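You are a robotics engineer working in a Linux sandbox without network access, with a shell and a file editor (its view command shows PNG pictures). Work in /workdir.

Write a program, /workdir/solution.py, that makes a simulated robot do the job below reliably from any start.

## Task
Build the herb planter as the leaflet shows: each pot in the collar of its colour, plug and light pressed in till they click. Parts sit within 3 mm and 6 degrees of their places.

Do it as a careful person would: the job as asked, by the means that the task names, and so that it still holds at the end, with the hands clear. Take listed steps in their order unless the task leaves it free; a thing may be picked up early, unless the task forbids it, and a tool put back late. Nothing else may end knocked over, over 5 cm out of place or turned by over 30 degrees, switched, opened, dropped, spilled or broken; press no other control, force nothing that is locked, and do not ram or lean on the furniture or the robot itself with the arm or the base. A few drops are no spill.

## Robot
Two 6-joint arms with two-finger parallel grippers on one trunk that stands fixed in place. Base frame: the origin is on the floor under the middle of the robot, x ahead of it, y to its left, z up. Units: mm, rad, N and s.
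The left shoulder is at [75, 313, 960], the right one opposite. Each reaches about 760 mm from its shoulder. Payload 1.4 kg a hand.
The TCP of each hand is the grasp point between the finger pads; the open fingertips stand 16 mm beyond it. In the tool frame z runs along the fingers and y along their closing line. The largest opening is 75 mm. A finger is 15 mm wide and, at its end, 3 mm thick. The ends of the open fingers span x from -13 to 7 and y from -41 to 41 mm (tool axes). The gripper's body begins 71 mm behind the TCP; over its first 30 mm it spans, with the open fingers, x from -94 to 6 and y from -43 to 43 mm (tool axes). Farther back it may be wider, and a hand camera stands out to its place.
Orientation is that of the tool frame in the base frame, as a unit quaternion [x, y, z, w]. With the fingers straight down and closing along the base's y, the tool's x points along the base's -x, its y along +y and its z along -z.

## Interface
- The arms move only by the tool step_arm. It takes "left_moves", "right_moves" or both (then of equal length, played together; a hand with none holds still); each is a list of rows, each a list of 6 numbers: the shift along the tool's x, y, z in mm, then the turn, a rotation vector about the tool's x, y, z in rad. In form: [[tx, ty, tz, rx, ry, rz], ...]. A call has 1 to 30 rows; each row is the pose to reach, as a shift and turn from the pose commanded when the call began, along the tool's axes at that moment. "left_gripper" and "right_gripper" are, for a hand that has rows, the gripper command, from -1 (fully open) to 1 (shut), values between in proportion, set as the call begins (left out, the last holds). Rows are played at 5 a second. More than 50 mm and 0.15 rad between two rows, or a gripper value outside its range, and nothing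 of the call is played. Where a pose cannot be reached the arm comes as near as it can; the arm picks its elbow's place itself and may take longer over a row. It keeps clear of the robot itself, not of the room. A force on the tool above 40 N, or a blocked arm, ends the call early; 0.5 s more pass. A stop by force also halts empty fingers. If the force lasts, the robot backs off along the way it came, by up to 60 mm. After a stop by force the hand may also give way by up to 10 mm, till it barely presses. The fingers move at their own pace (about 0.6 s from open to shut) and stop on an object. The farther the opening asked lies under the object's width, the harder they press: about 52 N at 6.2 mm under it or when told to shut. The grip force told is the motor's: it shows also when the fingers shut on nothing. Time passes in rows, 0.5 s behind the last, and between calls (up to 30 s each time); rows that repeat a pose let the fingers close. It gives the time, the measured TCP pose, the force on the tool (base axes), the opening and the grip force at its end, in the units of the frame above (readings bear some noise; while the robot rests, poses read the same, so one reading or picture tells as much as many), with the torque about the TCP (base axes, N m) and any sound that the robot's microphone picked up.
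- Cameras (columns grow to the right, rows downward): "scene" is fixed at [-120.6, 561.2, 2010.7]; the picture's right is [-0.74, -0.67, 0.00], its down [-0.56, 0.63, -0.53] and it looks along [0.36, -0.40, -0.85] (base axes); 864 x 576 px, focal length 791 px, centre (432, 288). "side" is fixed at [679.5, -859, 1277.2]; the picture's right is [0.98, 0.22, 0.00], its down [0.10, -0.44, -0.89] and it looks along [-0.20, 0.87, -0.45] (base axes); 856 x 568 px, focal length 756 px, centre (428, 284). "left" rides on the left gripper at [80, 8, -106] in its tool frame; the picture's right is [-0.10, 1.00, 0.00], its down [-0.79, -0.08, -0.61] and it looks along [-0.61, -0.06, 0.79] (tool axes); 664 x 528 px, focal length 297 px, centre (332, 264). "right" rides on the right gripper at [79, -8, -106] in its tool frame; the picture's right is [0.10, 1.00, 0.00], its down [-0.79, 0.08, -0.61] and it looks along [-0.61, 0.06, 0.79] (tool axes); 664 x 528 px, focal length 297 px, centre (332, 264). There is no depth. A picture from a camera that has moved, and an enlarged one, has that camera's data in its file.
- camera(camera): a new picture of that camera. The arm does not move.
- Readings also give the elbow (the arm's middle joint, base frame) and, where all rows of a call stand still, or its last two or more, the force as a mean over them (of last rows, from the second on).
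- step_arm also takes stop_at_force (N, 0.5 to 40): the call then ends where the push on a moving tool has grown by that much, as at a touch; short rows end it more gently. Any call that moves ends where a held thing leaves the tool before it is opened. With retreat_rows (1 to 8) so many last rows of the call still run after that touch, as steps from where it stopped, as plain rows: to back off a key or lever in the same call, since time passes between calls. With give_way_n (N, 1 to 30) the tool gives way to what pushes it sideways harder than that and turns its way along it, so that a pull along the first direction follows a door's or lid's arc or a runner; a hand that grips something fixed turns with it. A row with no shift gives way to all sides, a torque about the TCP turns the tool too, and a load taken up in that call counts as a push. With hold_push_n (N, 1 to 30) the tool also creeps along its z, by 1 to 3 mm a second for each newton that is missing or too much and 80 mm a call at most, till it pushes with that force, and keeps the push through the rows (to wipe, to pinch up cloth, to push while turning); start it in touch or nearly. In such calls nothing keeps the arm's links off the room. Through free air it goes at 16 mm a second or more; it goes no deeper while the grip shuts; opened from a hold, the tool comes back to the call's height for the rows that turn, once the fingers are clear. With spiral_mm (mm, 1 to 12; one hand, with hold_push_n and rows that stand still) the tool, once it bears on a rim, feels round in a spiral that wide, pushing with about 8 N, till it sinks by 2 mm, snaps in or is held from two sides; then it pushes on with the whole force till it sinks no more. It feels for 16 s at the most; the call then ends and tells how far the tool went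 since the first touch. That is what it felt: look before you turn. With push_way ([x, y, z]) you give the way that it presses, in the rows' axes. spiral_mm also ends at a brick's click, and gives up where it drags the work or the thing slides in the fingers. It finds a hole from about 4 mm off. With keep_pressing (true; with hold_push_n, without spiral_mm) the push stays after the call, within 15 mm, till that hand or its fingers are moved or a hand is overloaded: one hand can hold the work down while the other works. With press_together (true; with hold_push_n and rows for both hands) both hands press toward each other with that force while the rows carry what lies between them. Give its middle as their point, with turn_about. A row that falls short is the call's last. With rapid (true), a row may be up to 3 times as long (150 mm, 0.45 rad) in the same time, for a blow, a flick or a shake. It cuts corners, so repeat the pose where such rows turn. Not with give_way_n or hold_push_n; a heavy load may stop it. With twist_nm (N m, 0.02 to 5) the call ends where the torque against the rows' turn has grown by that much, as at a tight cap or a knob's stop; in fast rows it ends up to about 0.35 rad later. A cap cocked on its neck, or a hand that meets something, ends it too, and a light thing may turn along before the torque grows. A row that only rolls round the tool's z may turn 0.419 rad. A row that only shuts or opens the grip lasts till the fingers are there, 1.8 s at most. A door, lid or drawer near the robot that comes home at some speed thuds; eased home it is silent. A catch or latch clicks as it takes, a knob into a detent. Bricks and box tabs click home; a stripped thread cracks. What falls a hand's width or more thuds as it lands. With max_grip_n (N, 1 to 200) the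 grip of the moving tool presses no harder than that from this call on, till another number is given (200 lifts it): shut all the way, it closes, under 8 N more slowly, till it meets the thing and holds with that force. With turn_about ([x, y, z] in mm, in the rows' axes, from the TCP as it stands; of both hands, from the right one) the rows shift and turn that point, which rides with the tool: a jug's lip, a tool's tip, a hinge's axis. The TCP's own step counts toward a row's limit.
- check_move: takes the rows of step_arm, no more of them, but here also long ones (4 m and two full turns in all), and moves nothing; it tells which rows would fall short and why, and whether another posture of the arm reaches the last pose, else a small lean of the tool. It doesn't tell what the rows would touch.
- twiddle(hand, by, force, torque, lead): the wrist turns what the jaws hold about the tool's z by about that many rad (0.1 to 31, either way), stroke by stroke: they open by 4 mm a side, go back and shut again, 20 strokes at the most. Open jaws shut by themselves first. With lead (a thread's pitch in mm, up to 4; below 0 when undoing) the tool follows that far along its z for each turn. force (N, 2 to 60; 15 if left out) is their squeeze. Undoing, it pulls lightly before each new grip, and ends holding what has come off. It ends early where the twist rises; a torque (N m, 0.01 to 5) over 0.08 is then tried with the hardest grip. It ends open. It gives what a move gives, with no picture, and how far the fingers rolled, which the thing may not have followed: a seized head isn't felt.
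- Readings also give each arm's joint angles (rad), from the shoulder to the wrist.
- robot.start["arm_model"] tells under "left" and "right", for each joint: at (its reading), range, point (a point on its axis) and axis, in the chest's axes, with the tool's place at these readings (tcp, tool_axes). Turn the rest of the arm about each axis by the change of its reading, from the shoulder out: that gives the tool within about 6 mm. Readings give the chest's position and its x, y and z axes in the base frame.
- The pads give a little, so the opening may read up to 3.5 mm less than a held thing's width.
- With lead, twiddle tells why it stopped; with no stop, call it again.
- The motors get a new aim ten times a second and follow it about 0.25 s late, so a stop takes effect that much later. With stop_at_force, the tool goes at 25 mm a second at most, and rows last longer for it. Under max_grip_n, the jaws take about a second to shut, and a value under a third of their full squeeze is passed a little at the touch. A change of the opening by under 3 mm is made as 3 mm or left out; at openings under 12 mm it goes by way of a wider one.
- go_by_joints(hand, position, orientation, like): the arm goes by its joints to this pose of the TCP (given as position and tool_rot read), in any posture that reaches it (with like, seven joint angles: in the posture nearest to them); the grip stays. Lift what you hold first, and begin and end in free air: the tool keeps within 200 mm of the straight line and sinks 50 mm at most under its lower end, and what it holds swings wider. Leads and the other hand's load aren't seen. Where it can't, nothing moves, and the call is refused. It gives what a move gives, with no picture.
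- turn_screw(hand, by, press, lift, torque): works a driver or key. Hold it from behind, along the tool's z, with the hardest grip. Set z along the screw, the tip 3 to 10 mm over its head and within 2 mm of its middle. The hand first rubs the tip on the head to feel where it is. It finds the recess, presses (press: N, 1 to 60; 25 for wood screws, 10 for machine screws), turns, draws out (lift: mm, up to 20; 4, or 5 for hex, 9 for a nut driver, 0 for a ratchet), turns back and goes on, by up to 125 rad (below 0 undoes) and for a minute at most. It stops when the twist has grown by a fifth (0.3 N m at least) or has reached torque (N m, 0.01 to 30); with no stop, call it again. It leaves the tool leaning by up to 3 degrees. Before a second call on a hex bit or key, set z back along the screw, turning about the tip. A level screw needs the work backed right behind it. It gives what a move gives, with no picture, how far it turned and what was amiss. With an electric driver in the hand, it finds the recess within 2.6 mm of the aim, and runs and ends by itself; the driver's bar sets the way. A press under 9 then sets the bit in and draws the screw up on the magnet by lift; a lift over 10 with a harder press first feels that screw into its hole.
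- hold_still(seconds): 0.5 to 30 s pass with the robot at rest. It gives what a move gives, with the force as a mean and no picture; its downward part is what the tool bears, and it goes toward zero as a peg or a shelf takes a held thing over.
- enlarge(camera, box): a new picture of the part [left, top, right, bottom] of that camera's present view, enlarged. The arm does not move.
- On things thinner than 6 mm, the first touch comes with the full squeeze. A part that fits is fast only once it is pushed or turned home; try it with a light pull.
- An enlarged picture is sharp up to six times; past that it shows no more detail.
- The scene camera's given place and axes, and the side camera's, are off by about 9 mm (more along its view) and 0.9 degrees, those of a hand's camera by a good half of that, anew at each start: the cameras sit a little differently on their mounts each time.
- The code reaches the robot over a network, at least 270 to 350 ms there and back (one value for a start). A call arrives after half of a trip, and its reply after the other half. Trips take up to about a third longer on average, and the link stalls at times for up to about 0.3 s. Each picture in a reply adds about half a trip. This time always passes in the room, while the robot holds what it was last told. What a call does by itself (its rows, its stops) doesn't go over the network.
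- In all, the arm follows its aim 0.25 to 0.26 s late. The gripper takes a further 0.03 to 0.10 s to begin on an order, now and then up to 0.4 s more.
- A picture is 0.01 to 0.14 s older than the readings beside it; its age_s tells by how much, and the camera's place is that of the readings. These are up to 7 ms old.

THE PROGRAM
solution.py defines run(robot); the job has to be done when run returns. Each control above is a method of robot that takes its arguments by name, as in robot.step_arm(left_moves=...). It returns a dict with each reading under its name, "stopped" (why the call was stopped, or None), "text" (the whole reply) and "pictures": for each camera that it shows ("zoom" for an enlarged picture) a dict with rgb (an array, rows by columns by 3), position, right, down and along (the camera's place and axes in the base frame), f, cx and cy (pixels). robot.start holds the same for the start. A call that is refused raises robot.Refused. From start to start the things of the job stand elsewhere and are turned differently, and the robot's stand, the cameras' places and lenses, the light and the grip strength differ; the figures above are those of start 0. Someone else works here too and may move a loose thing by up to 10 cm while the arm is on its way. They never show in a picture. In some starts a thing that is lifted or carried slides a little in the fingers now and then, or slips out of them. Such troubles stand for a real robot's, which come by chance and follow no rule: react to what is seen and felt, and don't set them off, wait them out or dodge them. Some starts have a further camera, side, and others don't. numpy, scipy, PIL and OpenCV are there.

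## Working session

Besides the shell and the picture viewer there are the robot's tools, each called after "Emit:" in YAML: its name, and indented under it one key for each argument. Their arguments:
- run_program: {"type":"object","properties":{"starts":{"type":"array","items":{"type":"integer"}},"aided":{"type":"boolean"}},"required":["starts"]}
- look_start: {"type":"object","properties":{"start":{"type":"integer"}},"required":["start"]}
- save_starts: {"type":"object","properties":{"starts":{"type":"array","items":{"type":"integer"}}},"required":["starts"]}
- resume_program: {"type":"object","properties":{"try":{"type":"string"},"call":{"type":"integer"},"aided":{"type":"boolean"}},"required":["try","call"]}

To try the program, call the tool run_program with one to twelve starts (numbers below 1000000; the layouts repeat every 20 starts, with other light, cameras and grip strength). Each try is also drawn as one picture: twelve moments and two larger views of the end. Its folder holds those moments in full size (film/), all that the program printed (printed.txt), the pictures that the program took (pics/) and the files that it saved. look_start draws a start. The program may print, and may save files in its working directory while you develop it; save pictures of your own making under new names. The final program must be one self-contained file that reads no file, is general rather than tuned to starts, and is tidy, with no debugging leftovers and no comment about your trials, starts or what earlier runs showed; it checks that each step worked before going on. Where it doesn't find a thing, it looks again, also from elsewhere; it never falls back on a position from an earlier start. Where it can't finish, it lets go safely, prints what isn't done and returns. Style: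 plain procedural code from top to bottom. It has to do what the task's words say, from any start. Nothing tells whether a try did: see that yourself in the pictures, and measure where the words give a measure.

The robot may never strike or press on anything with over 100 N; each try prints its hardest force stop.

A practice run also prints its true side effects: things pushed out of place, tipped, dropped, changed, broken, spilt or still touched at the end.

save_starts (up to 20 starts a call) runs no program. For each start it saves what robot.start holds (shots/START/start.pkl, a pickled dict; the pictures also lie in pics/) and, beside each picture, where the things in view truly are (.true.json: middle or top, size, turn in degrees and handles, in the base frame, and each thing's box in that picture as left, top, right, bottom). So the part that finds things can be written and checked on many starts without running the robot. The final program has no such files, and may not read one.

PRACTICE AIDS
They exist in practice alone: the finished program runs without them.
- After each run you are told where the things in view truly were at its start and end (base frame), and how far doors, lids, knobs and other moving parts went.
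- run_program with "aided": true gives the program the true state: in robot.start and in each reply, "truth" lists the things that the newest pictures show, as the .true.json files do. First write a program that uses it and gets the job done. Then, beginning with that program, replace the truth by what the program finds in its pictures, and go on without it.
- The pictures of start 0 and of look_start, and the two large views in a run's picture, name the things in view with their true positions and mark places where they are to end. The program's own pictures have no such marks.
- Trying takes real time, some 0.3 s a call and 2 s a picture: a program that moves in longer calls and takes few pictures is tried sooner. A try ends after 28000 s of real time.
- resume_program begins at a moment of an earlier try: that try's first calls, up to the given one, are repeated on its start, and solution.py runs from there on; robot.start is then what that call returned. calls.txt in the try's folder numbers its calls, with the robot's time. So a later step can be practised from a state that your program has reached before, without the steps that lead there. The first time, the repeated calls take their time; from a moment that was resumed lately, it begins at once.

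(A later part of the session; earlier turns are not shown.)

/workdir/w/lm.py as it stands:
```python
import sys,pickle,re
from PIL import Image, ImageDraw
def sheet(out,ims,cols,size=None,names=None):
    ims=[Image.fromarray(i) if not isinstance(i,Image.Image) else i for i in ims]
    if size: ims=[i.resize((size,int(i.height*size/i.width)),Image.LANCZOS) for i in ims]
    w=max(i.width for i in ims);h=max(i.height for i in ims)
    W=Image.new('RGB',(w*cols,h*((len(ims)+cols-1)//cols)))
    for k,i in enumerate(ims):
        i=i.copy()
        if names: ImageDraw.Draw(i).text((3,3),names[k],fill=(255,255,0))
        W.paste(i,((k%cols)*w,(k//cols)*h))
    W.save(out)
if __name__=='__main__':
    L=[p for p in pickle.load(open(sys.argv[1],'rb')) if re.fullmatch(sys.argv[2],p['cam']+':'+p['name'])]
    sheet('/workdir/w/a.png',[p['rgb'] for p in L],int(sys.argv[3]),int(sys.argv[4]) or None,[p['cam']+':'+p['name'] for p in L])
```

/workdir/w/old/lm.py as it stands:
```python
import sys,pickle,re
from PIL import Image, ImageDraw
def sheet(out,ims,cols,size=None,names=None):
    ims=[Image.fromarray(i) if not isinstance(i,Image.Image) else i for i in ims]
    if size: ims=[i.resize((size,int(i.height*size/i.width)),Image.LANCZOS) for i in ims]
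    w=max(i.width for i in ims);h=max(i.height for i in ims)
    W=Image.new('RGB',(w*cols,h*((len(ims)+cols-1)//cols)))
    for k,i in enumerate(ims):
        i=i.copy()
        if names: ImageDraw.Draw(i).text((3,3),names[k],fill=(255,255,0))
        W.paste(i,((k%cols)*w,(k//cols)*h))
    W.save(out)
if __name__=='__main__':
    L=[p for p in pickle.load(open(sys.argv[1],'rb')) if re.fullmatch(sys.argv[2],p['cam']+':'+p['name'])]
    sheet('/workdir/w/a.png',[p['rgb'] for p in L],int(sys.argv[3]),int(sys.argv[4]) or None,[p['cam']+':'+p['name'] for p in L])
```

```bash
cd /workdir; cat src/p3_motion.py src/p4_find.py
```

```text
# ---------------------------------------------------------------- moving

STIFFNESS = np.array([80., 80, 80, 11, 11, 11]) * 1000      # of the joints, N mm per rad
DITHER = np.array([.010, .031, -.019, -.020, .016, .014])    # shakes the joints free of their friction
OPEN = 75.
BEHIND_BOARD = hull("robot", [(x, y, z) for x in (-260, 260)       # the room that is left to the leaflet on its stand
                              for y, z in ((172, -20), (330, 260), (500, 260), (500, -20))])


def aim_for(hand, T):
    """The joint readings at which the tool truly is at T."""
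    return joints_for(hand, T) - JOINT_ERROR[hand]


def slack(hand, T):
    """How far the nearest joint stays from its limit at the pose T (below 0: out of reach)."""
    q = aim_for(hand, T)
    return min((q - JOINT_LOW).min(), (JOINT_HIGH - q).min())


def within_reach(hand, T, foot):
    """The tool's pose T, tipped about its load's foot toward the shoulder where the arm would be stretched out."""
    axis = unit(np.cross(UP, where(hand + " mount")[:3, 3] - foot))
    for angle in range(9):
        tipped = pose(foot, turn(axis * angle * DEG)) @ shifted(T, -foot)
        if aim_for(hand, tipped)[2] > JOINT_LOW[2]:
            break
    return tipped


def subdivide(hand, path, step, angle):
    """The path of joint angles without its start, in steps of at most so many mm and rad."""
    rows = []
    for a, b in zip(path, path[1:]):
        gap = as_step(inverse(arm_chain(hand, a)[0]) @ arm_chain(hand, b)[0])
        count = int(max(np.linalg.norm(gap[:3]) / step, np.linalg.norm(gap[3:]) / angle, np.abs(b - a).max() / angle))
        rows += list(np.linspace(a, b, count + 2)[1:])
    return rows


def play(robot, hand, path, **options):
    """Commands these joint angles in turn. Tells why it was stopped, if it was."""
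    rows = subdivide(hand, [COMMAND[hand], *np.clip(path, JOINT_LOW - JOINT_SPARE, JOINT_HIGH + JOINT_SPARE)], 45, .142)
    for first in range(0, len(rows), 30):
        origin, part = inverse(arm_chain(hand, COMMAND[hand])[0]), rows[first:first + 30]
        moves = [as_step(origin @ arm_chain(hand, q)[0]).tolist() for q in part]
        take_readings(robot.step_arm(**{hand + "_moves": moves}, **options))
        COMMAND[hand] = part[-1]
        if READ["stopped"] or "out of reach" in READ["text"]:
            COMMAND[hand] = JOINTS[hand]
            return READ["stopped"] or "out of reach"
    return None


def go(robot, hand, path):
    stopped = play(robot, hand, path)
    if stopped:
        raise Trouble(f"the {hand} arm fell short: {stopped}")


def set_grip(robot, hand, opening, force=200):
    """Sets the opening, or shuts (opening 0) with the force. Tells the opening that comes of it."""
    order = {hand + "_gripper": 1 - 2 * min(opening, OPEN) / OPEN, "max_grip_n": force}
    play(robot, hand, [COMMAND[hand]] * (8 if force > 10 else 16), **order)
    return READ[hand + "_grip_width"]


def dithered(path, size, fade=12):
    """The path with a dither on it that dies away at the end."""
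    path = list(path) + [path[-1]] * fade
    return [q + DITHER * size * (-1) ** k * min(1, (len(path) - 1 - k) / fade) for k, q in enumerate(path)]


def line_to(hand, T, step):
    """Joint commands that take the tool straight from where it is to T."""
    start = where(hand)
    gap = as_step(inverse(start) @ T)
    count = int(max(np.linalg.norm(gap[:3]), np.linalg.norm(gap[3:]) * 300) / step) + 1
    return [aim_for(hand, start @ pose(gap[:3] * s, turn(gap[3:] * s))) - SAG[hand]
            for s in np.linspace(0, 1, count + 1)[1:]]


def glide(robot, hand, T, step=4, size=1.):
    """Goes straight and slowly to T, dithering lightly."""
    go(robot, hand, dithered(line_to(hand, T, step), size, 6))


def settle(robot, hand, T, tolerance=1.5, size=1.5, points=((0, 0, 0),), tries=4):
    """Dithers in free air till these points of the tool are where they are at the pose T."""
    sag = SAG[hand]
    for _ in range(tries):
        go(robot, hand, dithered(line_to(hand, T, 8), size))
        SAG[hand] = np.clip(SAG[hand] + .6 * (JOINTS[hand] - aim_for(hand, T)), -.07, .07)
        if np.linalg.norm(carried(where(hand), points) - carried(T, points), axis=1).max() < tolerance:
            return
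    miss = np.linalg.norm((where(hand) - T)[:3, 3])
    if miss > 7:    # that is a touch, not sag
        SAG[hand] = sag
    if miss > 12:
        raise Trouble(f"something is in the way of the {hand} hand")


def push_for(hand, point, force):
    """How far the joints must be commanded beyond where they are to exert the force at the point."""
    _, points, axes = arm_chain(hand, JOINTS[hand] + JOINT_ERROR[hand])
    return np.cross(axes, point - points) @ force / STIFFNESS


def outline(solids):
    for _, solid in solids:
        if "outline" not in solid:
            solid["outline"] = edge_points(solid, np.array([999., 0, 0]), 7)[0]
    return np.vstack([carried(T, solid["outline"]) for T, solid in solids])


def clearance(solids, obstacles, least=40.):
    """The least distance between two sets of solids, or `least` if it is more."""
    middles = np.array([np.r_[carried(T, s["middle"]), s["radius"]] for T, s in solids + obstacles])
    ours, theirs = middles[:len(solids), None], middles[None, len(solids):]
    close = np.linalg.norm((ours - theirs)[..., :3], axis=2) < (ours + theirs)[..., 3] + least
    solids = list(itertools.compress(solids, close.any(1)))
    obstacles = list(itertools.compress(obstacles, close.any(0)))
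    for group, others in ((solids, obstacles), (obstacles, solids)) if solids else ():
        points = outline(others)
        for T, solid in group:
            near = points[((points - carried(T, solid["middle"])) ** 2).sum(1) < (solid["radius"] + max(least, 0)) ** 2]
            if len(near):
                gap = distance_to_solid(solid, carried(inverse(T), near)).min()
                least = min(least, gap - solid["bevel"] * ("zs" in solid))
    return least


def load_of(hand):
    return [name for name in placed_things() if PARENT[name] == hand]


def obstacles_for(hand, but=()):
    """What the hand must keep clear of, apart from the other arm."""
    solids = solids_of(*[name for name in placed_things() if name not in but and PARENT[name] != hand])
    return solids + [(where("board"), BEHIND_BOARD)] if "board" in POSE else solids


def detours(hand, start, goal):
    """Poses to go by, the lowest and nearest first. A load stays over the board."""
    def overhang(T):
        return max([140] + [abs((inverse(where("board")) @ T @ POSE[name])[1, 3]) for name in load_of(hand)])

    def usable(T):
        return slack(hand, T) > -.1 and overhang(T) < max(overhang(start), overhang(goal)) + 2

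    def via(T, level, up, back):
        homeward = unit((where(hand + " mount") - T)[:3, 3] * [1, 1, 0])
        return shifted(T, (up + level * (max(start[2, 3], goal[2, 3]) - T[2, 3])) * UP + back * homeward)

    for way in ((0, 0, 0), (.5, 0, 0), (1, 0, 0), (0, 30, 0), (1, 25, 0), (0, 0, 60), (.5, 60, 0), (0, 60, 60),
                (1, 60, 60), (0, 110, 40), (0, 110, 120), (0, 180, 80), (0, 180, 200), (0, 260, 200)):
        yield filter(usable, [via(start, *way), via(goal, *way)])


def travel(robot, hand, goal):
    """Takes the tool, with what it holds, through free air to the pose."""
    obstacles, other, start = obstacles_for(hand), solids_of(OTHER[hand]), where(hand)

    def room_at(q):
        T = arm_chain(hand, q + JOINT_ERROR[hand])[0]
        load = [solid for name in load_of(hand) for solid in solids_at(name, T @ POSE[name])]
        solids = arm_solids(hand, q + JOINT_ERROR[hand], READ[hand + "_grip_width"]) + load
        return clearance(solids, obstacles, clearance(solids, other, 60) - 20), T[:3, 3]

    ends = [room_at(aim_for(hand, T)) for T in (start, goal)]
    best = (-np.inf, None)
    for vias in detours(hand, start, goal):
        path = [aim_for(hand, T) for T in (start, *vias, goal)]
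        spare = np.inf
        for q in subdivide(hand, path, 20, .08):
            room, point = room_at(q)
            spare = min(spare, room + 2 - min(22, *[end + .25 * np.linalg.norm(point - at) for end, at in ends]))
            if spare < best[0]:
                break
        best = max(best, (spare, path), key=lambda b: b[0])
        if spare >= 0:
            break
    if best[0] < -14 or slack(hand, goal) < -.25:
        raise Trouble(f"the {hand} arm has no free way")
    path = [q - SAG[hand] for q in best[1] for _ in range(2)]
    go(robot, hand, subdivide(hand, path, *((20, .07) if load_of(hand) else (30, .1))))


# ---------------------------------------------------------------- finding the parts

# A way a part rests: its pose over a point of the board, its marks over that point, the headings
# it is sought at, and how much it may differ from the pose found so (mm and degrees, in its own axes).
Rest = collections.namedtuple("Rest", "pose marks headings shift angle")
NEAR_AREA, FAR_AREA = BOARD + (25, 20), BOARD + (140, 30)      # where parts are sought at first, and after a mishap
ALL_ROUND, HALF_ROUND = np.arange(0, 360, 4) * DEG, np.arange(184, 360, 4) * DEG


def standing(name, height, headings, lift, tilt):
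    marks = [(colour, shows, points + height * UP) for colour, shows, points in MARKS[name]]
    return Rest(upright(0, 0, height), marks, headings, (7, 7, lift), (tilt, tilt, 3 * (len(headings) > 1)))


STANDING = {name: standing(name, *how) for name, how in {
    "trough": (0, HALF_ROUND + 88 * DEG, .3, .1), "deck": (12, ALL_ROUND, .5, .2), "light": (0, ALL_ROUND, 2, 2),
    "gauge": (2, [0], .7, 2), **dict.fromkeys(["plug", *POTS], (0, [0], .3, .3))}.items()}
DECK_OFF_ITS_HOLDER = standing("deck", 4, ALL_ROUND, 4, 2)
MISSED = set()      # the parts that a close look did not bear out
ATTITUDES = [turn([0, 0, heading]) @ turn([0, tilt, 0]) for tilt in np.linspace(0, np.pi, 10)
             for heading in np.linspace(0, 2 * np.pi, 1 + int(18 * np.sin(tilt)), endpoint=False)]


def cameras():
    return [camera for camera in ("left", "right", "scene", "side") if camera in LAST_VIEW]


def anchors():
    return [name for name in placed_things() if "holder" not in name]


def pictures_of(robot, point, radius, which=None):
    """Close-ups of the place from all cameras that face it."""
    around = point + np.vstack([np.eye(3), -np.eye(3)]) * radius / 2
    return [close_up(robot, camera, point, radius) for camera in which or cameras()
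            if in_picture(LAST_VIEW[camera], around, 10).sum() > 1]


def lay(name, rest, T):
    """Enters a part as resting over about the point T of the board, or of the table; at first it is in its holder."""
    middle = carried(inverse(where("board")) @ T, rest.marks[0][2]).mean(0)
    drop = BOARD_THICKNESS * (np.abs(middle[:2]) > BOARD).any()
    set_thing(name, "board", shifted(T, -drop * UP) @ rest.pose, rest.shift, rest.angle)
    if name + " holder" in SHAPES and name + " holder" not in POSE:
        set_thing(name + " holder", name, T, 0, 0)


def leave_holder(name):
    if PARENT.get(name + " holder") == name:
        set_thing(name + " holder", "board", where(name + " holder"), 0, 0)


def best_fit(pictures, name, guesses):
    """Tries guesses (functions that enter the thing), and keeps the one that the pictures bear out best, if any."""
    before = snapshot()
    best = (FOUND, before)
    for guess in guesses:
        guess()
        height = where(name)[2, 3]
        score = share(name, fit(pictures, [name])[name])
        if score > best[0] and (name == "board" or where(name)[2, 3] > height - 8):     # a part cannot sink in
            best = (score, snapshot())
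        restore(before)
        if best[0] > .7:
            break
    restore(best[1])
    return best[1] is not before


def distinct(guesses):
    """The poses of the guesses that are any good, without those that are much like a better one."""
    kept, alike = [], [12, 12, 12, .15, .15, .15]
    for score, T in sorted(guesses, key=lambda guess: -guess[0])[:60]:
        if score > .35 and all((np.abs(as_step(inverse(T) @ better)) > alike).any() for better in kept):
            kept.append(T)
    return kept


def tumbled(pictures, name):
    """Poses of a round part, in any attitude and at any height, that match patches of its colour: (score, pose)."""
    colour = SHAPES[name][0]["colour"]
    coloured = np.array([solid["colour"] == colour for solid in SHAPES[name]] + [False])
    points = outline(list(itertools.compress(solids_at(name, np.eye(4)), coloured)))
    width, _, height = np.ptp(points, axis=0)
    size = np.hypot(width, height) / 2
    marks = [(colour, True, ring(width / 4, 0, 8)), (colour, False, ring(1.3 * size, 0))]
    patches = [found for z in (8, 30, 55, 85)
               for found in search(pictures, marks, shifted(where("board"), z * UP), FAR_AREA, 4, [0])]
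    views, found = [evidence(picture, colour) for picture in pictures], []
    for centre in [T[:3, 3] for T in distinct(patches)[:8]]:
        poses = [pose(centre - axes[:, 2] * height / 2, axes) for axes in ATTITUDES]
        shifts, agreement, contrast, expected = np.mgrid[-4:5, -4:5, -4:5].reshape(3, -1).T * size / 7, 0, 10, 10
        for picture, view in zip(pictures, views):
            eye = where(picture["camera"] + " camera")[:3, 3]
            across = np.linalg.svd([centre - eye])[2][1:]
            window = centre + np.mgrid[-10:11, -10:11].reshape(2, -1).T @ across * size / 8
            shows, in_view = view(shifts[:, None] + window)
            should = np.float32([coloured[first_hits(eye, unit(window - eye), solids_at(name, T))[1]] for T in poses]).T
            count = in_view.sum(1, keepdims=True) + 1
            shows, area = shows - in_view * shows.sum(1, keepdims=True) / count, in_view @ should
            agreement += shows @ should
            contrast += (shows ** 2).sum(1, keepdims=True)
            expected += area - area ** 2 / count
        correlation = agreement / np.sqrt(contrast * expected)
        found += [(scores.max(), shifted(T, shifts[scores.argmax()])) for T, scores in zip(poses, correlation.T)]
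    return found


def guesses_for(pictures, name, fallen):
    """Guesses of where a part is: in its seat, in its holder, standing on or beside the board, or fallen there."""
    holder, area = name + " holder", FAR_AREA if fallen else NEAR_AREA
    if name in MOVED and is_known(SPECS[name].host):
        score, T = search(pictures, MARKS[name], pose_of(seat_of(name)), (6, 6), 3, [0])[0]
        if score > .5:
            yield functools.partial(set_thing, name, SPECS[name].host, T, 3, 3)
    if holder in POSE:
        yield functools.partial(lay, name, STANDING[name], where(holder))
    for rest in [STANDING[name]] + [DECK_OFF_ITS_HOLDER] * (fallen and name == "deck"):
        marks = rest.marks + ([] if holder in POSE else MARKS.get(holder, []))
        for T in distinct(search(pictures, marks, where("board"), area, 3, rest.headings))[:6]:
            yield functools.partial(lay, name, rest, T)
    if fallen and name in ROUND:
        for T in distinct(tumbled(pictures, name))[:8]:
            yield functools.partial(set_thing, name, "board", T, 6, (10, 10, 0))


def find(pictures, name, fallen=False):
    leave_holder(name)
    forget(name)
    return best_fit(pictures, name, guesses_for(pictures, name, fallen))


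def lookout(hand, number):
    """Poses high above the near edge of the work: 0 is out of the way, from the others the camera overlooks it."""
    side = SIDES[hand]
    x, y, heading = ((170, 535, 65), (345, 380, -15), (360, 170, -10), (400, 300, 0))[number]
    return pose((x, side * y, 1030), leaning(side * heading * DEG, 20 * DEG))


def find_board(picture):
    guesses = sorted((search([picture], MARKS["board"], upright(550, 0, z), (250, 350), 8, HALF_ROUND)[0]
                      for z in range(660, 880, 20)), key=lambda guess: -guess[0])
    return best_fit([picture], "board", [functools.partial(set_thing, "board", None, T, (30, 30, 40), (.1, .1, 3))
                                         for _, T in guesses[:4]])


def overview(robot, camera):
    """Close-ups of the two halves of the board from a fixed camera."""
    return [close_up(robot, camera, carried(where("board"), (x, 0, 80)), 235) for x in (-210, 210)]


def survey(robot):
    """Finds the board and, roughly, the parts on it, with the arms out of the way."""
    for hand in SIDES:
        travel(robot, hand, lookout(hand, 0))
    if not any(find_board(photograph(robot, camera)) for camera in cameras()[2:] * 2):
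        raise Trouble("the board was not found")
    pictures = overview(robot, "scene")
    for picture in pictures:
        fit([picture], anchors(), 4)
    for name in STANDING:
        find(pictures, name)
    for hand in SIDES:
        travel(robot, hand, lookout(hand, 1))
        fit([close_up(robot, hand, where(hand)[:3, 3], 48)], [hand])


def take_stock(robot):
    """Checks that all things are where they are thought to be, and seeks those that are not."""
    for number in (1, 2, 0, 3):
        for hand in SIDES:
            travel(robot, hand, lookout(hand, number))
        pictures = overview(robot, "scene") + [photograph(robot, camera) for camera in cameras() if camera != "scene"]
        fits = [fit([picture], anchors(), 4) for picture in pictures]
        for name in STANDING:
            matches, before = [one[name][0] for one in fits], snapshot()
            was_done = name in SPECS and name not in MISSED and is_done(name)
            if name not in POSE or name in MISSED or is_gone(name, matches):
                find(pictures, name, fallen=bool(TRIED) or number != 1)
            elif is_known(name) and share(name, matches) < FOUND:
                best_fit(pictures, name, [functools.partial(loosen, name, 5, 2)])
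            if was_done and is_known(name) and max(miss_of(name, seat_of(name), SPECS[name].depth)) < 6:
                restore(before)     # it is still in its seat, where it was seen from nearer
        MISSED.clear()
        if all(is_known(name) for name in STANDING):
            return
    raise Trouble("not found: " + ", ".join(name for name in STANDING if not is_known(name)))
```

```bash
cd /workdir; cat src/p5_plan.py src/p6_steps.py
```

```text
# ---------------------------------------------------------------- choosing grips and viewpoints

# Where a part is held (x, y, and how low the fingertips go), how wide it is there, how hard it is squeezed,
# how many degrees the fingers must lean off its axis to get there, and how much wider they open.
Hold = collections.namedtuple("Hold", "at width squeeze least_lean spare", defaults=(0, 18))
# How a part may be held (the best way first), what it sits in, where, and how deep it goes in. In the leaflet's order.
Spec = collections.namedtuple("Spec", "holds host seat depth")
POT_HOLDS = [Hold((0, 0, 47), 50.9, 7), Hold((0, 0, 16), 37.5, 15, 60), Hold((0, 0, 1), 35, 15, 60)]
SPECS = {"deck": Spec([Hold((*COLLARS["yellow"], PLATE + 1), 51.8, 200)], "trough", (0, 0, LEDGE), RIM - LEDGE),
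         **{pot: Spec(POT_HOLDS, "deck", (*COLLARS[colour], COLLAR - 45), 45) for pot, colour in POTS.items()},
         "gauge": Spec([Hold((0, 0, 62), 12, 30)], "deck", (*GAUGE_HOLE, BUSH - 45), 45),
         "plug": Spec([Hold((0, 0, 10), 26.6, 200)], "deck", (*PLUG_HOLE, BUSH - 8), 8),
         "light": Spec([Hold((0, 0, 164), 19.6, 200)], "trough", (*SOCKET, RIM - 35), 35)}
Place = collections.namedtuple("Place", "host pose depth")
Plan = collections.namedtuple("Plan", "name hand hold grip place")     # grip: the tool's pose in the part's frame
MOVED = {}                              # for the parts that were picked up: by which hold, and from which place
TRIED = collections.defaultdict(list)   # for a part and a hand: the tool's poses at the grips tried
PAD, TIPS = np.array([-1., 0, 9]), np.array([[5.3, 0, 16], [-5, 0, 16]])


def is_lying(T):
    return tilt_of(T) > 55 * DEG


def seat_of(name):
    return Place(SPECS[name].host, upright(*SPECS[name].seat), SPECS[name].depth)


def pose_of(place):
    return where(place.host) @ place.pose


def grip_on(hold, heading, lean):
    """The tool's pose in the part's frame when it holds it."""
    axes = leaning(heading, lean)
    return pose(hold.at - np.r_[(axes @ PAD)[:2], (TIPS @ axes[2]).min()], axes)


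def backed_off(T, by):
    return shifted(T, by * unit(UP - T[:3, 2]))


def strain(hand, T):
    """How awkward the pose is for the arm."""
    q = aim_for(hand, T)
    return np.inf if slack(hand, T) < 0 else 3 * q[4] ** 2 + 40 * max(0, .25 - slack(hand, T))


def crowding(hand, T, opening, part, others):
    """How near the hand at T and on its way there comes to the part (but for its fingertips) and to the others."""
    room = 14
    for back in (0, 20, 55):
        solids = arm_solids(hand, joints_for(hand, backed_off(T, back)), opening)
        room = clearance(solids[2:6], part, clearance(solids[:6], others, room))
        room = clearance(solids[6:], part + others, 2 * room) / 2
        if room < 2:
            return np.inf
    return 20 / room


def least(options, cheap, dear):
    """The option with the least sum of two costs, and that sum; the dear one is reckoned only where it matters."""
    best = (np.inf, None)
    for cost, option in sorted(((cheap(option), option) for option in options), key=lambda pair: pair[0]):
        if cost + 1.4 >= best[0]:
            break
        best = min(best, (cost + dear(option), option), key=lambda pair: pair[0])
    return best


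def plan_grip(name, hand, hold, lean, start, place):
    """Chooses the grip's heading and the part's turn at the place for this hand, hold and lean: (cost, plan)."""
    goal = pose_of(place)

    def reach(T, grip):
        tool = T @ grip
        if tool[2, 2] > -.3 or abs(tool[2, 1]) > .4:
            return np.inf
        if slack(hand, backed_off(tool, 45)) < 0:
            return np.inf
        awkward = (strain(hand, tool) + strain(hand, shifted(tool, (SPECS[name].depth + 25) * UP))) / 2
        return awkward + 2.5 * np.arccos(-tool[2, 2]) + 20 * tool[2, 1] ** 2

    def taking(grip):
        again = sum(3 * np.exp(-((start @ grip - T)[:3, :3] ** 2).sum() / .25) for T in TRIED[name, hand])
        part, others = solids_at(name, start), obstacles_for(hand, [name])
        return again + crowding(hand, start @ grip, hold.width + hold.spare, part, others)

    def leaving(T, grip):
        part, others = solids_at(name, T) + solids_of(place.host), obstacles_for(hand, [name, place.host])
        return crowding(hand, T @ grip, hold.width + 7, part, others)

    headings = [90 * DEG] if name == "light" else np.arange(0, 360, 7.5) * DEG
    grips = [grip_on(hold, heading, lean) for heading in headings]
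    if name not in ROUND:
        cost, grip = least(grips, lambda g: reach(start, g) + reach(goal, g), lambda g: taking(g) + leaving(goal, g))
        return cost, Plan(name, hand, hold, grip, place)
    cost, grip = least(grips, lambda g: reach(start, g), taking)
    spins = [upright(0, 0, 0, heading) for heading in headings if cost < np.inf]
    more, spin = least(spins, lambda s: reach(goal @ s, grip), lambda s: leaving(goal @ s, grip))
    return cost + more, more < np.inf and Plan(name, hand, hold, grip, place._replace(pose=place.pose @ spin))


def plan_move(name, start, place):
    """Plans to take the part from the pose `start` to the place, by the first hold that will do, if any."""
    holds, leans = SPECS[name].holds, np.outer((1, -1), np.arange(20, 161, 10)).ravel()
    if not is_lying(pose_of(place)):
        holds, leans = holds[:1], np.arange(10, 76 if is_lying(start) else 66, 5)
    for hold in holds + [hold._replace(spare=10) for hold in holds]:
        plans = [plan_grip(name, hand, hold, lean * DEG, start, place)
                 for hand in SIDES for lean in leans if abs(lean) >= hold.least_lean]
        cost, plan = min(plans, key=lambda pair: pair[0])
        if cost < np.inf:
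            return plan
    return None


def free_spots(name, attitude):
    """Clear places along the board for the part in this attitude, the roomiest and nearest to both arms first."""
    others, spots = solids_of(*[other for other in placed_things() if other not in (name, "board")]), []
    for x, y in itertools.product(range(-240, 241, 60), range(-110, 1, 22)):
        place = Place("board", upright(x, y, 0) @ attitude, 0)
        room = clearance(solids_at(name, pose_of(place)), others, 70)
        far = max(np.linalg.norm((where(hand + " mount") - pose_of(place))[:2, 3]) for hand in SIDES)
        if room > 15:
            spots.append((far - 4 * room, x, place))
    spots.sort(key=lambda spot: spot[0])
    return [place for k, (_, x, place) in enumerate(spots) if all(x != better[1] for better in spots[:k])]


def first_move(name, start, stops):
    """Plans the first move of a way to the seat: straight there, or else by one place each of some lists of stops."""
    plan = plan_move(name, start, seat_of(name))
    if plan:
        return plan
    for k, places in enumerate(stops):
        for place in places:
            plan = plan_move(name, start, place)
            if plan and first_move(name, pose_of(place), stops[:k]):
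                return plan
    return None


def next_move(names):
    """Plans to seat one of the parts, or to stand it between the arms, or to lay it so that it can be stood up."""
    for name in names:
        headings = np.array([0, 180, -40, 220]) * DEG if is_lying(where(name)) else []
        lying = [place for heading in headings
                 for place in free_spots(name, upright(0, 0, 0, heading) @ LYING[name])[:6]]
        plan = first_move(name, where(name), [free_spots(name, np.eye(4))[:4], lying])
        if plan:
            return plan
    raise Trouble("neither hand can take the " + " or the ".join(names))


def viewpoint(hand, points, work):
    """A pose from which this hand's camera sees the points, across the view of the other hand at the pose `work`."""
    target, other = points.mean(0), OTHER[hand]
    busy = [solid for up in (0, 70) for solid in arm_solids(other, joints_for(other, shifted(work, up * UP)), OPEN)]
    obstacles, along = obstacles_for(hand), unit(target - carried(work, POSE[other + " camera"][:3, 3]))
    options = []
    for heading, drop, far in itertools.product(range(-110, 111, 10), (25, 35, 45, 55), (220, 280, 350)):
        axes, way = leaning(heading * DEG, (75 - drop) * DEG), leaning(heading * DEG, (90 - drop) * DEG)[:, 2]
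        T = pose(target - far * way - axes @ POSE[hand + " camera"][:3, 3], axes)
        options.append((T, far / 40 + 8 * (way @ along) ** 2))

    def dear(option):
        solids = arm_solids(hand, joints_for(hand, option[0]), OPEN)
        if clearance(solids, obstacles) <= 25 or clearance(solids, busy, 60) <= 50:
            return np.inf
        eye = carried(option[0], POSE[hand + " camera"][:3, 3])
        hidden = first_hits(eye, unit(points - eye), busy + obstacles)[0] < np.linalg.norm(points - eye, axis=1) - 4
        return 1.4 + 15 * hidden.mean()

    option = least(options, lambda option: option[1] + .4 * strain(hand, option[0]), dear)[1]
    return lookout(hand, 1) if option is None else option[0]


# ---------------------------------------------------------------- the steps

CLICKING = ("plug", "light")
CLICKED = set()


def loosen_in_hand(name, slip):
    """Admits a slip of so many mm and degrees. The light's flat sides keep it from turning about its stem."""
    loosen(name, slip, (slip, slip, .1 if name == "light" else slip))


def look(robot, name, point, radius, which=None):
    """Corrects the world by close-ups of the place, and makes sure that the part is not gone from it."""
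    for camera in cameras()[2:]:
        loosen(camera + " camera", .3, .015)
    for part in anchors()[1:]:
        loosen(part, .15, .05)
    pictures, before = pictures_of(robot, point, radius, which), snapshot()
    matches = fit(pictures, anchors())[name]
    for swivel in (0, 8, -8, 16, -16, 26, -26) if PARENT[name] in SIDES else ():    # it may have slid in the fingers
        found, expected, _ = matches.sum((0, 2))
        if found >= (.5 if swivel else .62) * expected:
            break
        kept = snapshot()
        restore(before)
        POSE[name] = pose(axes=turn([0, swivel * DEG, 0])) @ POSE[name]
        loosen_in_hand(name, 6)
        slid = fit(pictures, anchors())[name]
        if slid[:, 0].sum() > max(1.25 * found + 10, .55 * slid[:, 1].sum()):
            matches = slid
        else:
            restore(kept)
    if is_gone(name, matches):
        MISSED.add(name)
        raise Trouble(f"the {name} is not where it was")


def look_at(robot, name, margin, which=None):
    points = outline(solids_of(name))
    radius = np.linalg.norm(np.ptp(points, axis=0)) / 2
    look(robot, name, (points.min(0) + points.max(0)) / 2, min(radius + margin, 170), which)


def foot_of(name):
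    return frame(160, 45, 0, pitch=400) if name == "deck" else np.zeros((1, 3))


def miss_of(name, place, height=0):
    """How far the part, at this height over its foot, is from the place: sideways, and above it."""
    points = foot_of(name) + height * UP
    miss = carried(where(name), points) - carried(pose_of(place), points)
    return np.linalg.norm(miss[:, :2], axis=1).max(), miss[:, 2].max()


def depth_in(name, place):
    """How deep the part's foot sticks in the place."""
    aside, above = miss_of(name, place)
    return place.depth - above if aside < 12 else -np.inf


def sunk_by(name):
    """How far the part has to rise to be free of what it sticks in."""
    others = solids_of(*[other for other in placed_things() if other not in (name, "board")])
    for up in range(0, 60, 2):
        if clearance(solids_at(name, shifted(where(name), (up + 3) * UP)), others, 2) > 1:
            return up
    return 0


def is_done(name):
    if not is_known(name) or PARENT[name] != SPECS[name].host:
        return False
    if name in CLICKING:
        return name in CLICKED
    return np.hypot(*miss_of(name, seat_of(name), SPECS[name].depth)) < 2.8 and tilt_of(POSE[name]) < 5 * DEG


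def draw_out(robot, hand, name, depth):
    """Draws a part out of its socket by a light pull along it; any sideways force would wedge it."""
    clear, pull = where(name)[2, 3] + depth + 3, 2.5
    for _ in range(14):
        foot = where(name)[:3, 3]
        if foot[2] > clear:
            return
        go(robot, hand, dithered([JOINTS[hand] - SAG[hand] + push_for(hand, foot, pull * UP)] * 3, 1, 6))
        pull = 3 if where(name)[2, 3] > foot[2] + 3 else min(pull + 1, 8)
    raise Trouble(f"the {name} does not come out")


def lift(robot, hand, name, depth):
    """Lifts the held part clear of what it sticks in so deep."""
    lifted = within_reach(hand, shifted(where(hand), (depth + 23) * UP), where(name)[:3, 3] + (depth + 23) * UP)
    if name == "light" and depth > 0:
        draw_out(robot, hand, name, depth)
    glide(robot, hand, lifted, 3)
    settle(robot, hand, lifted, 6, 1)


def pick_up(robot, hand, name, hold, grip):
    TRIED[name, hand].append(where(name) @ grip)
    set_grip(robot, hand, hold.width + hold.spare)
    hovers = [backed_off(where(name) @ grip, back) for back in (70, 58, 45)]
    travel(robot, hand, next((T for T in hovers if slack(hand, T) > -.08), hovers[-1]))
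    for back in (30, 0):
        loosen(name, np.hypot(*where(name)[:2, :3]), 0)
        look_at(robot, name, 45, [hand, "scene"])
        glide(robot, hand, backed_off(where(name) @ grip, back))
        settle(robot, hand, backed_off(where(name) @ grip, back), 1.2, 1.1)
    if name != "light":     # from so near, the camera sees only the shade under the light's bar
        look_at(robot, name, 25, [hand])
    settle(robot, hand, where(name) @ grip, 1.2, 1.1)
    if not -6 < set_grip(robot, hand, 0, hold.squeeze) - hold.width < 3:
        let_go(robot, hand, hold.width + hold.spare)
        raise Trouble(f"the fingers did not meet the {name} squarely")
    depth = sunk_by(name)
    MOVED[name] = hold, Place(PARENT[name], POSE[name], depth)
    leave_holder(name)
    set_thing(name, hand, where(name), 1.5, 1.5)
    lift(robot, hand, name, depth)
    look_at(robot, name, 25, cameras()[2:] if name == "light" else [hand, "scene"])


def feel_in(robot, hand, T, foot, radius, force=2.):
    """Lowers the tool to T, where the foot of its load touches, and spirals round there under a light push."""
    push = push_for(hand, foot, -force * UP)
    spiral = [aim_for(hand, shifted(T, radius * k / 21 * turn([0, 0, k * .9])[0])) - SAG[hand] + push * min(1, k / 3)
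              for k in range(22)]
    play(robot, hand, dithered(line_to(hand, T, 1.5) + spiral + [aim_for(hand, T) - SAG[hand] + push], 1.1, 4))


def put_in(robot, hand, name, place):
    """Carries the held part to the place and lowers it in, while the other hand's camera watches."""
    depth = place.depth

    def tool_at(height):
        T = shifted(pose_of(place), height * UP)
        return within_reach(hand, T @ inverse(POSE[name]), T[:3, 3])

    def check(slip):
        loosen_in_hand(name, slip)
        loosen("trough", (slip, slip, 0), (0, 0, slip / 4))
        look(robot, name, pose_of(place)[:3, 3] + (depth + 10) * UP, 170 if name == "deck" else 65)
        return miss_of(name, place)

    travel(robot, hand, tool_at(depth + 25))
    mouth = frame(160, 45, depth + 1) if name == "deck" else ring(max(MOVED[name][0].width / 2, 14), depth + 3)
    with contextlib.suppress(Trouble):
        travel(robot, OTHER[hand], viewpoint(OTHER[hand], carried(pose_of(place), mouth), tool_at(0)))
    settle(robot, hand, tool_at(depth + 25), 3)
    aside, above = check(3)
    for attempt in range(5):
        for _ in range(3):
            if aside > 4 and above < depth + 15:    # too low to go so far across
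                lift(robot, hand, name, depth - 5 - above)
                settle(robot, hand, tool_at(depth + 18), 3)
            settle(robot, hand, tool_at(depth + 8), 1., 1.3, carried(POSE[name], foot_of(name)), 2)
            aside, above = check(.5)
            if aside < (3 if name in POTS or not depth else 1.8):
                break
        if not depth:
            break
        if aside > 4:
            continue
        if name in POTS:
            glide(robot, hand, tool_at(depth - 12), 2)
        else:
            feel_in(robot, hand, tool_at(depth - .5), where(name)[:3, 3], 1.5 + .5 * attempt)
        aside, above = check(1.5)
        if aside < 8 and above < depth - (6 if name == "light" else 2.5):     # it is past the lead-in
            break
    else:
        raise Trouble(f"the {name} does not go in")
    glide(robot, hand, tool_at(-3), 2)
    check(1.5)


def press_home(robot, hand, name, since):
    """Presses the held part straight down, harder each time, till it clicks."""
    point = carried(where(name), (0, -8 if name == "light" else 0, 0))      # the light's socket overhangs the trough
    for force in (15, 21, 26, 30, 34, 38):
        if not clicked(since):
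            rest, push = JOINTS[hand] - SAG[hand], push_for(hand, point, -force * UP)
            play(robot, hand, [rest + push * part for part in (.2, .4, .6, .75, .9, 1, 1, 1, .75, .5, .25, 0)])
    if clicked(since):
        CLICKED.add(name)


def clicked(since):
    return any(line.startswith("heard") and ("snap" in line or "click" in line)
               for text in HEARD[since:] for line in text.splitlines())


def let_go(robot, hand, opening):
    """Eases the arm, opens the fingers and draws them away."""
    glide(robot, hand, where(hand))
    set_grip(robot, hand, opening)
    glide(robot, hand, backed_off(where(hand), 45), 3)


def release(robot, hand, name, place):
    if name in CLICKED:
        set_thing(name, place.host, pose_of(place), .3, .3)
    else:
        set_thing(name, place.host, where(name), 2, 2)
    let_go(robot, hand, MOVED[name][0].width + (7 if place.depth else 18))
    look_at(robot, name, 25)


def move_part(robot, name, hand, hold, grip, place):
    travel(robot, OTHER[hand], lookout(OTHER[hand], 1))
    pick_up(robot, hand, name, hold, grip)
    since = len(HEARD)
    put_in(robot, hand, name, place)
    if name in CLICKING and place.depth:
        press_home(robot, hand, name, since)
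    release(robot, hand, name, place)


def set_down(robot, hand, name):
    """Lowers the held part straight onto whatever is under it."""
    solids, below = solids_of(hand, name), obstacles_for(hand)
    for drop in range(0, 300, 2):
        if clearance([(shifted(T, -drop * UP), solid) for T, solid in solids], below, 2) < 2:
            play(robot, hand, dithered(line_to(hand, shifted(where(hand), -drop * UP), 3), 1, 6))
            break


def put_back(robot, hand, name):
    """Takes the held part back to where it came from or, failing that, sets it down where it is."""
    origin, seat = MOVED[name][1], seat_of(name)
    try:
        travel(robot, OTHER[hand], lookout(OTHER[hand], 1))
        if depth_in(name, origin) > 0:
            glide(robot, hand, shifted(where(hand), -miss_of(name, origin)[1] * UP), 2)
        else:
            if clearance(solids_of(name), obstacles_for(hand)) < 15:
                with contextlib.suppress(Trouble):
                    lift(robot, hand, name, sunk_by(name))
            put_in(robot, hand, name, origin)
    except Trouble as trouble:
        print("Trouble:", trouble)
        set_down(robot, hand, name)
    release(robot, hand, name, seat if depth_in(name, seat) > 0 else origin)


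def empty_hands(robot):
    for hand in SIDES:
        for name in load_of(hand):
            hold = MOVED[name][0]
            if set_grip(robot, hand, 0, hold.squeeze) > hold.width / 2:
                put_back(robot, hand, name)
            else:
                forget(name)
                set_grip(robot, hand, OPEN / 2)


def run(robot):
    start_world(robot.start)
    for table in (CLICKED, MISSED, MOVED, TRIED):
        table.clear()
    to_do, troubles = list(SPECS), collections.Counter()
    for _ in range(30):
        try:
            empty_hands(robot)
            if "board" not in POSE:
                survey(robot)
            take_stock(robot)
            to_do = [name for name in SPECS if not is_done(name)]
            if not to_do:
                break
            step = [name for name in to_do if name in POTS] if to_do[0] in POTS else to_do[:1]
            move_part(robot, *next_move(step))
        except (Trouble, robot.Refused) as trouble:
            print("Trouble:", trouble)
            troubles[str(trouble)] += 1
            if troubles[str(trouble)] == 5:
                break
    with contextlib.suppress(Trouble, robot.Refused):
        empty_hands(robot)
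        for hand in SIDES:
            travel(robot, hand, lookout(hand, 1))
    print("Not done: " + ", ".join(to_do) if to_do else "The planter is built.")
```

```bash
cd /workdir; ls runs | tail -14; ls runs/047_start62 | head -30; cat w/rec.py; cat w/lg.sh; cat w/t2.py
```

```text
046_start57
046_start92
047_start101
047_start106
047_start108
047_start48
047_start56
047_start61
047_start62
047_start73
047_start75
047_start76
047_start86
047_start94
calls.txt
film
film.png
log.txt
ov
pics
printed.txt
rec.pkl
solution.py
state0.pkl
state124.pkl
state152.pkl
state180.pkl
state38.pkl
state68.pkl
state96.pkl
states.pkl
"""dev wrapper: records robot calls for offline replay, logs fits"""
import sys,pickle,time,numpy as np,cv2
import sol as S
from dbg import six,fmt,overlay
from lm import sheet
class Stop(Exception): pass
class Rec:
    def __init__(s,robot): s.robot=robot; s.start=robot.start; s.Refused=robot.Refused; s.f=open('rec.pkl','wb'); pickle.dump(('start',{},robot.start),s.f); s.n=0
    def __getattr__(s,n):
        def call(**kw):
            r=getattr(s.robot,n)(**kw); s.n+=1; pickle.dump((n,kw,r),s.f); s.f.flush(); return r
        return call
def load(p):
    out=[]
    with open(p,'rb') as f:
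        while True:
            try: out.append(pickle.load(f))
            except EOFError: return out
class Replay:
    class Refused(Exception): pass
    def __init__(s,p): s.L=load(p); s.start=s.L[0][2]; s.n=0
    def __getattr__(s,n):
        def call(**kw):
            if n=='step_arm':
                if s.n+1<len(s.L) and s.L[s.n+1][0]=='step_arm' and s.L[s.n+1][1].keys()==kw.keys(): s.n+=1
                return [e for e in s.L[:s.n+1] if e[0] in('step_arm','start')][-1][2]
            s.n+=1
            while s.n<len(s.L) and s.L[s.n][0]=='step_arm': S.take_readings(s.L[s.n][2]); s.n+=1
            if s.n>=len(s.L): raise EOFError
            m,k,r=s.L[s.n]
            if m!=n or k.get('camera')!=kw.get('camera'): raise EOFError((s.n,m,n))
            return r
        return call
def describe(name,r):
    o=f'{name} {r.hand} w{r.hold.width:.0f}'
    for T in (S.where(name),S.pose_of(r.place)):
        z=(T@r.grip)[:3,2]; x=(T@r.grip)[:3,0]-.5*z
        o+=f' | head {np.degrees(np.arctan2(z[1],z[0])):.0f} lean {np.degrees(np.arccos(-z[2])):.0f}'+(f' top {np.degrees(np.arctan2(T[1,2],T[0,2])):.0f}' if T[2,2]<.6 else '')
    return o+f' to {r.place.host}'
def nm(name):
    try: return S.next_move([name])
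    except S.Trouble: return None
def instrument(robot,logf,save=None):
    """logs the main calls of sol; save: folder for overlays"""
    import os
    out=open(logf,'w') if isinstance(logf,str) else logf
    cur={'name':None,'place':None}; t0=time.time()
    def L(*a): print(f'[{robot.n}]',*a,file=out,flush=True)
    def off():
        n=cur['name']
        if n is None or not S.is_known(n) or not S.is_known(cur['place'].host): return ''
        o=S.as_step(S.inverse(S.pose_of(cur['place']))@S.where(n)); o[3:]*=57.3
        if abs(o[:2]).max()<40: return 'off '+str(o.round(1))
        if S.PARENT[n] in S.SIDES: return 'inhand '+str(six(S.inverse(S.POSE[n])).round(1))
        return 'at '+str(six(S.where(n)).round(1))
    def wrap(n,after=None,before=None):
        f=getattr(S,n)
        def g(*a,**k):
            b=before(*a,**k) if before else None
            r=f(*a,**k)
            if after: after(r,b,*a,**k)
            return r
        setattr(S,n,g)
    def pm(r,b,names,*a):
        name=cur['name']=r.name; cur['place']=r.place
        L('PLAN',describe(name,r),f't {time.time()-t0:.0f}')
    wrap('next_move',pm)
    def af(r,b,pics,names,*a,**k):
        n=cur['name']; d=''
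        for h in S.SIDES:
            if any(p['camera']==h for p in pics): d+=f' d{h[0].upper()} {six(S.inverse(b[h])@S.where(h))[:3].round(1)}'
        L(' fit',''.join(p['camera'][:2] for p in pics),' '.join('%s:%d/%d/%d'%(k[:3],*r[k].sum((0,2))) for k in names if k==n or len(names)==1 or k==getattr(S.SPECS.get(n),'host','trough')),off(),d)
        if save:
            pickle.dump((robot.n,n,[p['camera'] for p in pics],dict(S.JOINTS),{k:S.where(k) for k in [*S.SIDES,*S.placed_things()]},dict(S.PARENT),r),open('states.pkl','ab'))
            os.makedirs(save,exist_ok=True)
            for k,p in enumerate(pics): cv2.imwrite(f'{save}/{robot.n:03d}_{k}{p["camera"]}.jpg',overlay(p,list(names))[...,::-1],[1,92])
    wrap('fit',af,lambda *a,**k:{h:S.where(h) for h in S.SIDES})
    def mv(tag):
        def f(r,b,rb,h,T,*a,**k):
            L(' '+tag,h[0],'miss',(S.where(h)[:3,3]-T[:3,3]).round(1),'F',S.READ[h+'_contact_force'],'w',S.READ[h+'_grip_width'],off() if S.load_of(h) else '',S.READ['stopped'] or '')
        return f
    for n in('travel','settle','glide','feel_in'): wrap(n,mv(n))
    wrap('set_grip',lambda r,b,rb,h,*a,**k:L(' grip',h[0],a,r,S.READ[h+'_grip_force']))
    def pl(r,b,rb,h,*a,**k):
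        for l in S.READ['text'].split('\n'):
            if l.strip() and not l.startswith(('stops so far','clock','left_','right_','chest','left joints','right joints')): L('  TEXT',l)
    wrap('play',pl)
    def st(*a,**k): save_state(robot.n); L('STATE',robot.n); cur['name']=None
    wrap('empty_hands',None,st)
    wrap('take_stock',lambda r,b,*a:L('STOCK done:',[n[:5] for n in S.SPECS if S.is_done(n)]))
    wrap('find',lambda r,b,p,n,**k:L('FIND',n,r,six(S.where(n)).round(1) if r else ''))
    wrap('draw_out',lambda r,b,rb,h,*a:L('DRAWN',robot.n-b),lambda *a:robot.n)
    wrap('press_home',lambda r,b,*a:L('PRESSED',S.CLICKED))
    seen=[]
    def pr(*a):
        L('PRINT',*a); seen.append(a)
        if len(seen)<5 or 'Trouble' not in a[0]: print(f'[{robot.n}]',*a)
    S.print=pr
    return L,cur,off,wrap
def true_world():
    U=S.upright; D=S.DEG
    S.set_thing('board',None,U(550,-70,761,-90*D),0,0)
    for n,T in {'trough':U(580,-70,761,-90*D),'deck':U(550,175,773,0),'basil pot':U(430,-400,761),'chive pot':U(430,-315,761),'thyme pot':U(425,280,761),'parsley pot':U(510,280,761),'plug':U(505,-320,761),'gauge':U(585,280,763),'light':U(635.5,-360,761,-90*D)}.items():
        S.set_thing(n,'board',T,*((2,1) if n=='light' else (.3,.1)))
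        if n+' holder' in S.SHAPES: S.set_thing(n+' holder',n,T@S.inverse(S.STANDING[n].pose),0,0)
STATE=['POSE','PARENT','READ','JOINTS','JOINT_ERROR','COMMAND','SAG','LAST_VIEW','MOVED','TRIED']
def save_state(n): pickle.dump(({k:dict(getattr(S,k)) for k in STATE},S.DOUBT.copy(),set(S.CLICKED)),open(f'state{n}.pkl','wb'))
def load_state(p):
    import collections
    if not hasattr(S,'Grip'): S.Grip=collections.namedtuple('Grip','hand pose hold')
    t,d,c=pickle.load(open(p,'rb')); S.CLICKED.clear(); S.CLICKED.update(c); S.SHAPES.update(S.part_shapes())
    for k in t: getattr(S,k).clear(); getattr(S,k).update(t[k])
    if len(d)<len(S.DOUBT):
        i=np.concatenate([np.r_[S.SLOT[n]] for n in S.THINGS if n!='deck holder']); S.DOUBT[:]=0; S.DOUBT[np.ix_(i,i)]=d
        if 'board' in S.POSE: S.set_thing('deck holder','board',S.where('board')@S.upright(-245,0,0,np.pi/2),0,0)
    else: S.DOUBT[:]=d
    for n,v in S.MOVED.items():
        if isinstance(v,S.Place): S.MOVED[n]=(S.SPECS[n].holds[0],v)
        elif not isinstance(v[0],S.Hold): S.MOVED[n]=(S.SPECS[n].holds[0],v[1])
def drops(robot,prob,L):
    rng=np.random.default_rng(int(abs(robot.start['pictures']['scene']['position'][0])*1000)); f=S.pick_up; done=set()
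    def g(robot,hand,name,*a):
        f(robot,hand,name,*a)
        if name in done or name not in S.LYING: return
        done.add(name)
        if rng.random()>prob.get(name,prob['pot']): return
        B=S.where('board'); W=S.where(name); obst=S.obstacles_for(hand)
        for k in range(300):
            a=rng.uniform(0,2*np.pi); tilt=rng.uniform(38,48)*S.DEG; p=(S.inverse(B)@W)[:3,3]+np.r_[rng.uniform(-1,1,2)*(30+k/2),0]
            p[2]=24 if name!='plug' else 45
            if not(-100<p[1]<60 and abs(p[0])<350): continue
            P=S.pose(S.carried(B,p),S.turn([tilt*np.cos(a),tilt*np.sin(a),0])@W[:3,:3]); T=P@S.inverse(S.POSE[name])
            if S.slack(hand,T)>.1 and T[2,2]<-.4 and S.clearance(S.arm_solids(hand,S.joints_for(hand,T),75),obst)>14 and S.clearance(S.solids_at(name,P),S.solids_of(*[n for n in S.placed_things() if n not in(name,'board')]))>20: break
        else: return
        S.travel(robot,hand,T); S.settle(robot,hand,T,5); S.set_grip(robot,hand,75); S.glide(robot,hand,S.backed_off(T,50))
        L('DROP',name,P[:3,3].round(),P[:3,2].round(2)); raise S.Trouble('dev drop '+name[:3])
    S.pick_up=g
def full(robot,state=None,drop=None,until=None):
    robot=Rec(robot)
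    if state:
        run,n=state; load_state(f'/workdir/runs/{run}/state{n}.pkl'); robot.n=n; moved,cl=dict(S.MOVED),set(S.CLICKED)
        S.start_world=lambda s:None
        class Keep(dict):
            def clear(s): pass
        class KeepS(set):
            def clear(s): pass
        import collections
        class KeepD(collections.defaultdict):
            def clear(s): pass
        S.TRIED=KeepD(list,S.TRIED); S.MOVED=Keep(moved); S.CLICKED=KeepS(cl)
    t=time.time(); L=instrument(robot,'log.txt','ov')[0]
    if drop: drops(robot,drop,L)
    if until:
        ts=S.take_stock
        def ts2(r):
            ts(r)
            if S.is_done(until): raise Stop
        S.take_stock=ts2
    try: S.run(robot)
    except Stop: print('dev stop')
    except Exception:
        import traceback; open('crash.txt','w').write(traceback.format_exc()); print('CRASH',traceback.format_exc().splitlines()[-1][:100])
    print('real s',round(time.time()-t),'cpu',round(time.process_time()))
# compact log view: lg.sh run from to
grep -v "TEXT$\|TEXT $" /workdir/runs/$1/log.txt | sed -e 's/  */ /g' -e 's/\[ /[/g' -e 's/ \]/]/g' -e 's/ F \[[^]]*\]//' -e 's/ w [0-9.]*//' | awk -F'[][]' -v a=${2:-0} -v b=${3:-9999} '$2>=a && $2<=b' | cut -c1-${4:-150}
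import rec,sol as S,sys,numpy as np
run,n=sys.argv[1],int(sys.argv[2])
R=rec.Replay(f'/workdir/runs/{run}/rec.pkl'); rec.load_state(f'/workdir/runs/{run}/state{n}.pkl'); R.n=n
S.take_stock(R); print([k for k in S.SPECS if S.is_done(k)])
```

```bash
cd /workdir; ls runs/047_start62/film; cat runs/047_start62/printed.txt; sh w/lg.sh 047_start62 20 70 160 | head -90
```

```text
00_0s.png
01_20s.png
02_40s.png
03_61s.png
04_81s.png
05_110s.png
06_176s.png
07_225s.png
08_272s.png
09_323s.png
10_386s.png
11_439s.png
[38] Trouble: the left arm fell short: stopped in row 26 (left hand): the held thing left the tool; the commanded pose is now the measured one
[68] Trouble: not found: deck
[96] Trouble: not found: deck
[124] Trouble: not found: deck
[182] Not done: deck, parsley pot, chive pot, thyme pot, basil pot, gauge, plug, light
real s 580 cpu 134
[21] fit lesc tro:144/145/0 dec:643/723/7 at [553.1 176.8 773.4 0.1 -0.2 -0.2] dL [-0.9 -1.6 3.9]
[22] glide l miss [-2.2 1.1 -2.1] 
[24] settle l miss [-0.1 -0.7 -0.3] 
[26] fit lesc tro:170/182/0 dec:506/567/2 at [552.9 176.8 773.5 0.1 -0.2 -0.2] dL [-0. -0.2 -0.1]
[27] glide l miss [-1.4 0.4 0.2] 
[28] settle l miss [-0.7 0.5 0.3] 
[29] fit le tro:13/13/0 dec:174/200/0 at [553.1 176.9 773.4 0.1 -0.2 -0.2] dL [1.1 -0.3 -1.]
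[30] settle l miss [1.1 0.1 -0.2] 
[31] grip l (0, 200) 49.6 52.6
[32] glide l miss [-6.2 0.6 -9.6] inhand [2.1 -6.5 20.8 -68.8 119.7 28.6] 
[35] settle l miss [-1.2 1.4 -2.3] inhand [2.1 -6.5 20.8 -68.8 119.7 28.6] 
[37] fit lesc tro:116/117/0 dec:428/468/0 inhand [1.8 -5.8 20.7 -69.1 119.6 28.6] dL [-0. 0.3 0.6]
[38] TEXT stopped in row 26 (left hand): the held thing left the tool; the commanded pose is now the measured one
[38] PRINT Trouble: the left arm fell short: stopped in row 26 (left hand): the held thing left the tool; the commanded pose is now the measured one
[38] STATE 38
[39] grip l (0, 200) 0.0 40.8
[40] grip l (37.5,) 38.1 0.0
[41] travel l miss [5. 2.4 5.9] 
[42] travel r miss [-1. 0.6 -1.9] 
[47] fit sc tro:30/79/18 
[47] fit sc tro:34/59/4 
[47] fit le tro:71/118/17 dL [-0.1 -0.2 0.4]
[47] fit ri tro:54/99/22 dR [-0.9 1. 0.7]
[47] fit si tro:44/74/8 
[47] fit scsclerisi dec:30/944/826 dL [0. 0. 0.] dR [0. 0. 0.]
[47] FIND deck False 
[48] travel l miss [-1.6 3.7 4.9] 
[49] travel r miss [-3.6 -2.4 -1.2] 
[54] fit sc tro:32/81/18 
[54] fit sc tro:35/59/4 
[54] fit le tro:63/114/15 dL [3.1 1.6 -1.5]
[54] fit ri tro:49/110/19 dR [-1.9 -5.4 -0.3]
[54] fit si tro:74/135/37 
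[54] fit scsclerisi dec:29/1108/989 dL [0. 0. 0.] dR [0. 0. 0.]
[54] FIND deck False 
[55] travel l miss [-0.5 4.9 5.9] 
[56] travel r miss [1.3 -1.1 -0.8] 
[61] fit sc tro:33/82/18 
[61] fit sc tro:34/59/4 
[61] fit le tro:0/0/0 dL [0. 0. 0.]
[61] fit ri tro:0/0/0 dR [1.4 0.7 1.]
[61] fit si tro:40/77/18 
[61] fit scsclerisi tro:110/219/41 dL [-0. 0. -0.] dR [-0. -0. -0.]
[61] fit scsclerisi dec:24/364/323 dL [0. 0. 0.] dR [0. 0. 0.]
[61] fit scsclerisi dec:124/499/87 dL [0. 0. 0.] dR [0. 0. 0.]
[61] fit scsclerisi dec:203/477/38 dL [-0. -0. -0.] dR [-0. 0. -0.]
[61] FIND deck False 
[62] travel l miss [0.2 5.9 5.1] 
[63] travel r miss [-3.6 -1.5 -2.] 
[68] fit sc tro:33/82/18 
[68] fit sc tro:35/59/4 
[68] fit le tro:27/47/8 dL [-0.3 -0. -1.2]
[68] fit ri tro:43/76/15 dR [-0.1 -0.4 -0.4]
[68] fit si tro:51/104/33 
[68] fit scsclerisi dec:24/822/746 dL [0. 0. 0.] dR [0. 0. 0.]
[68] FIND deck False 
[68] PRINT Trouble: not found: deck
[68] STATE 68
[69] travel l miss [5.9 2.8 4.7] 
[70] travel r miss [4. -0.7 -1.5] 
```

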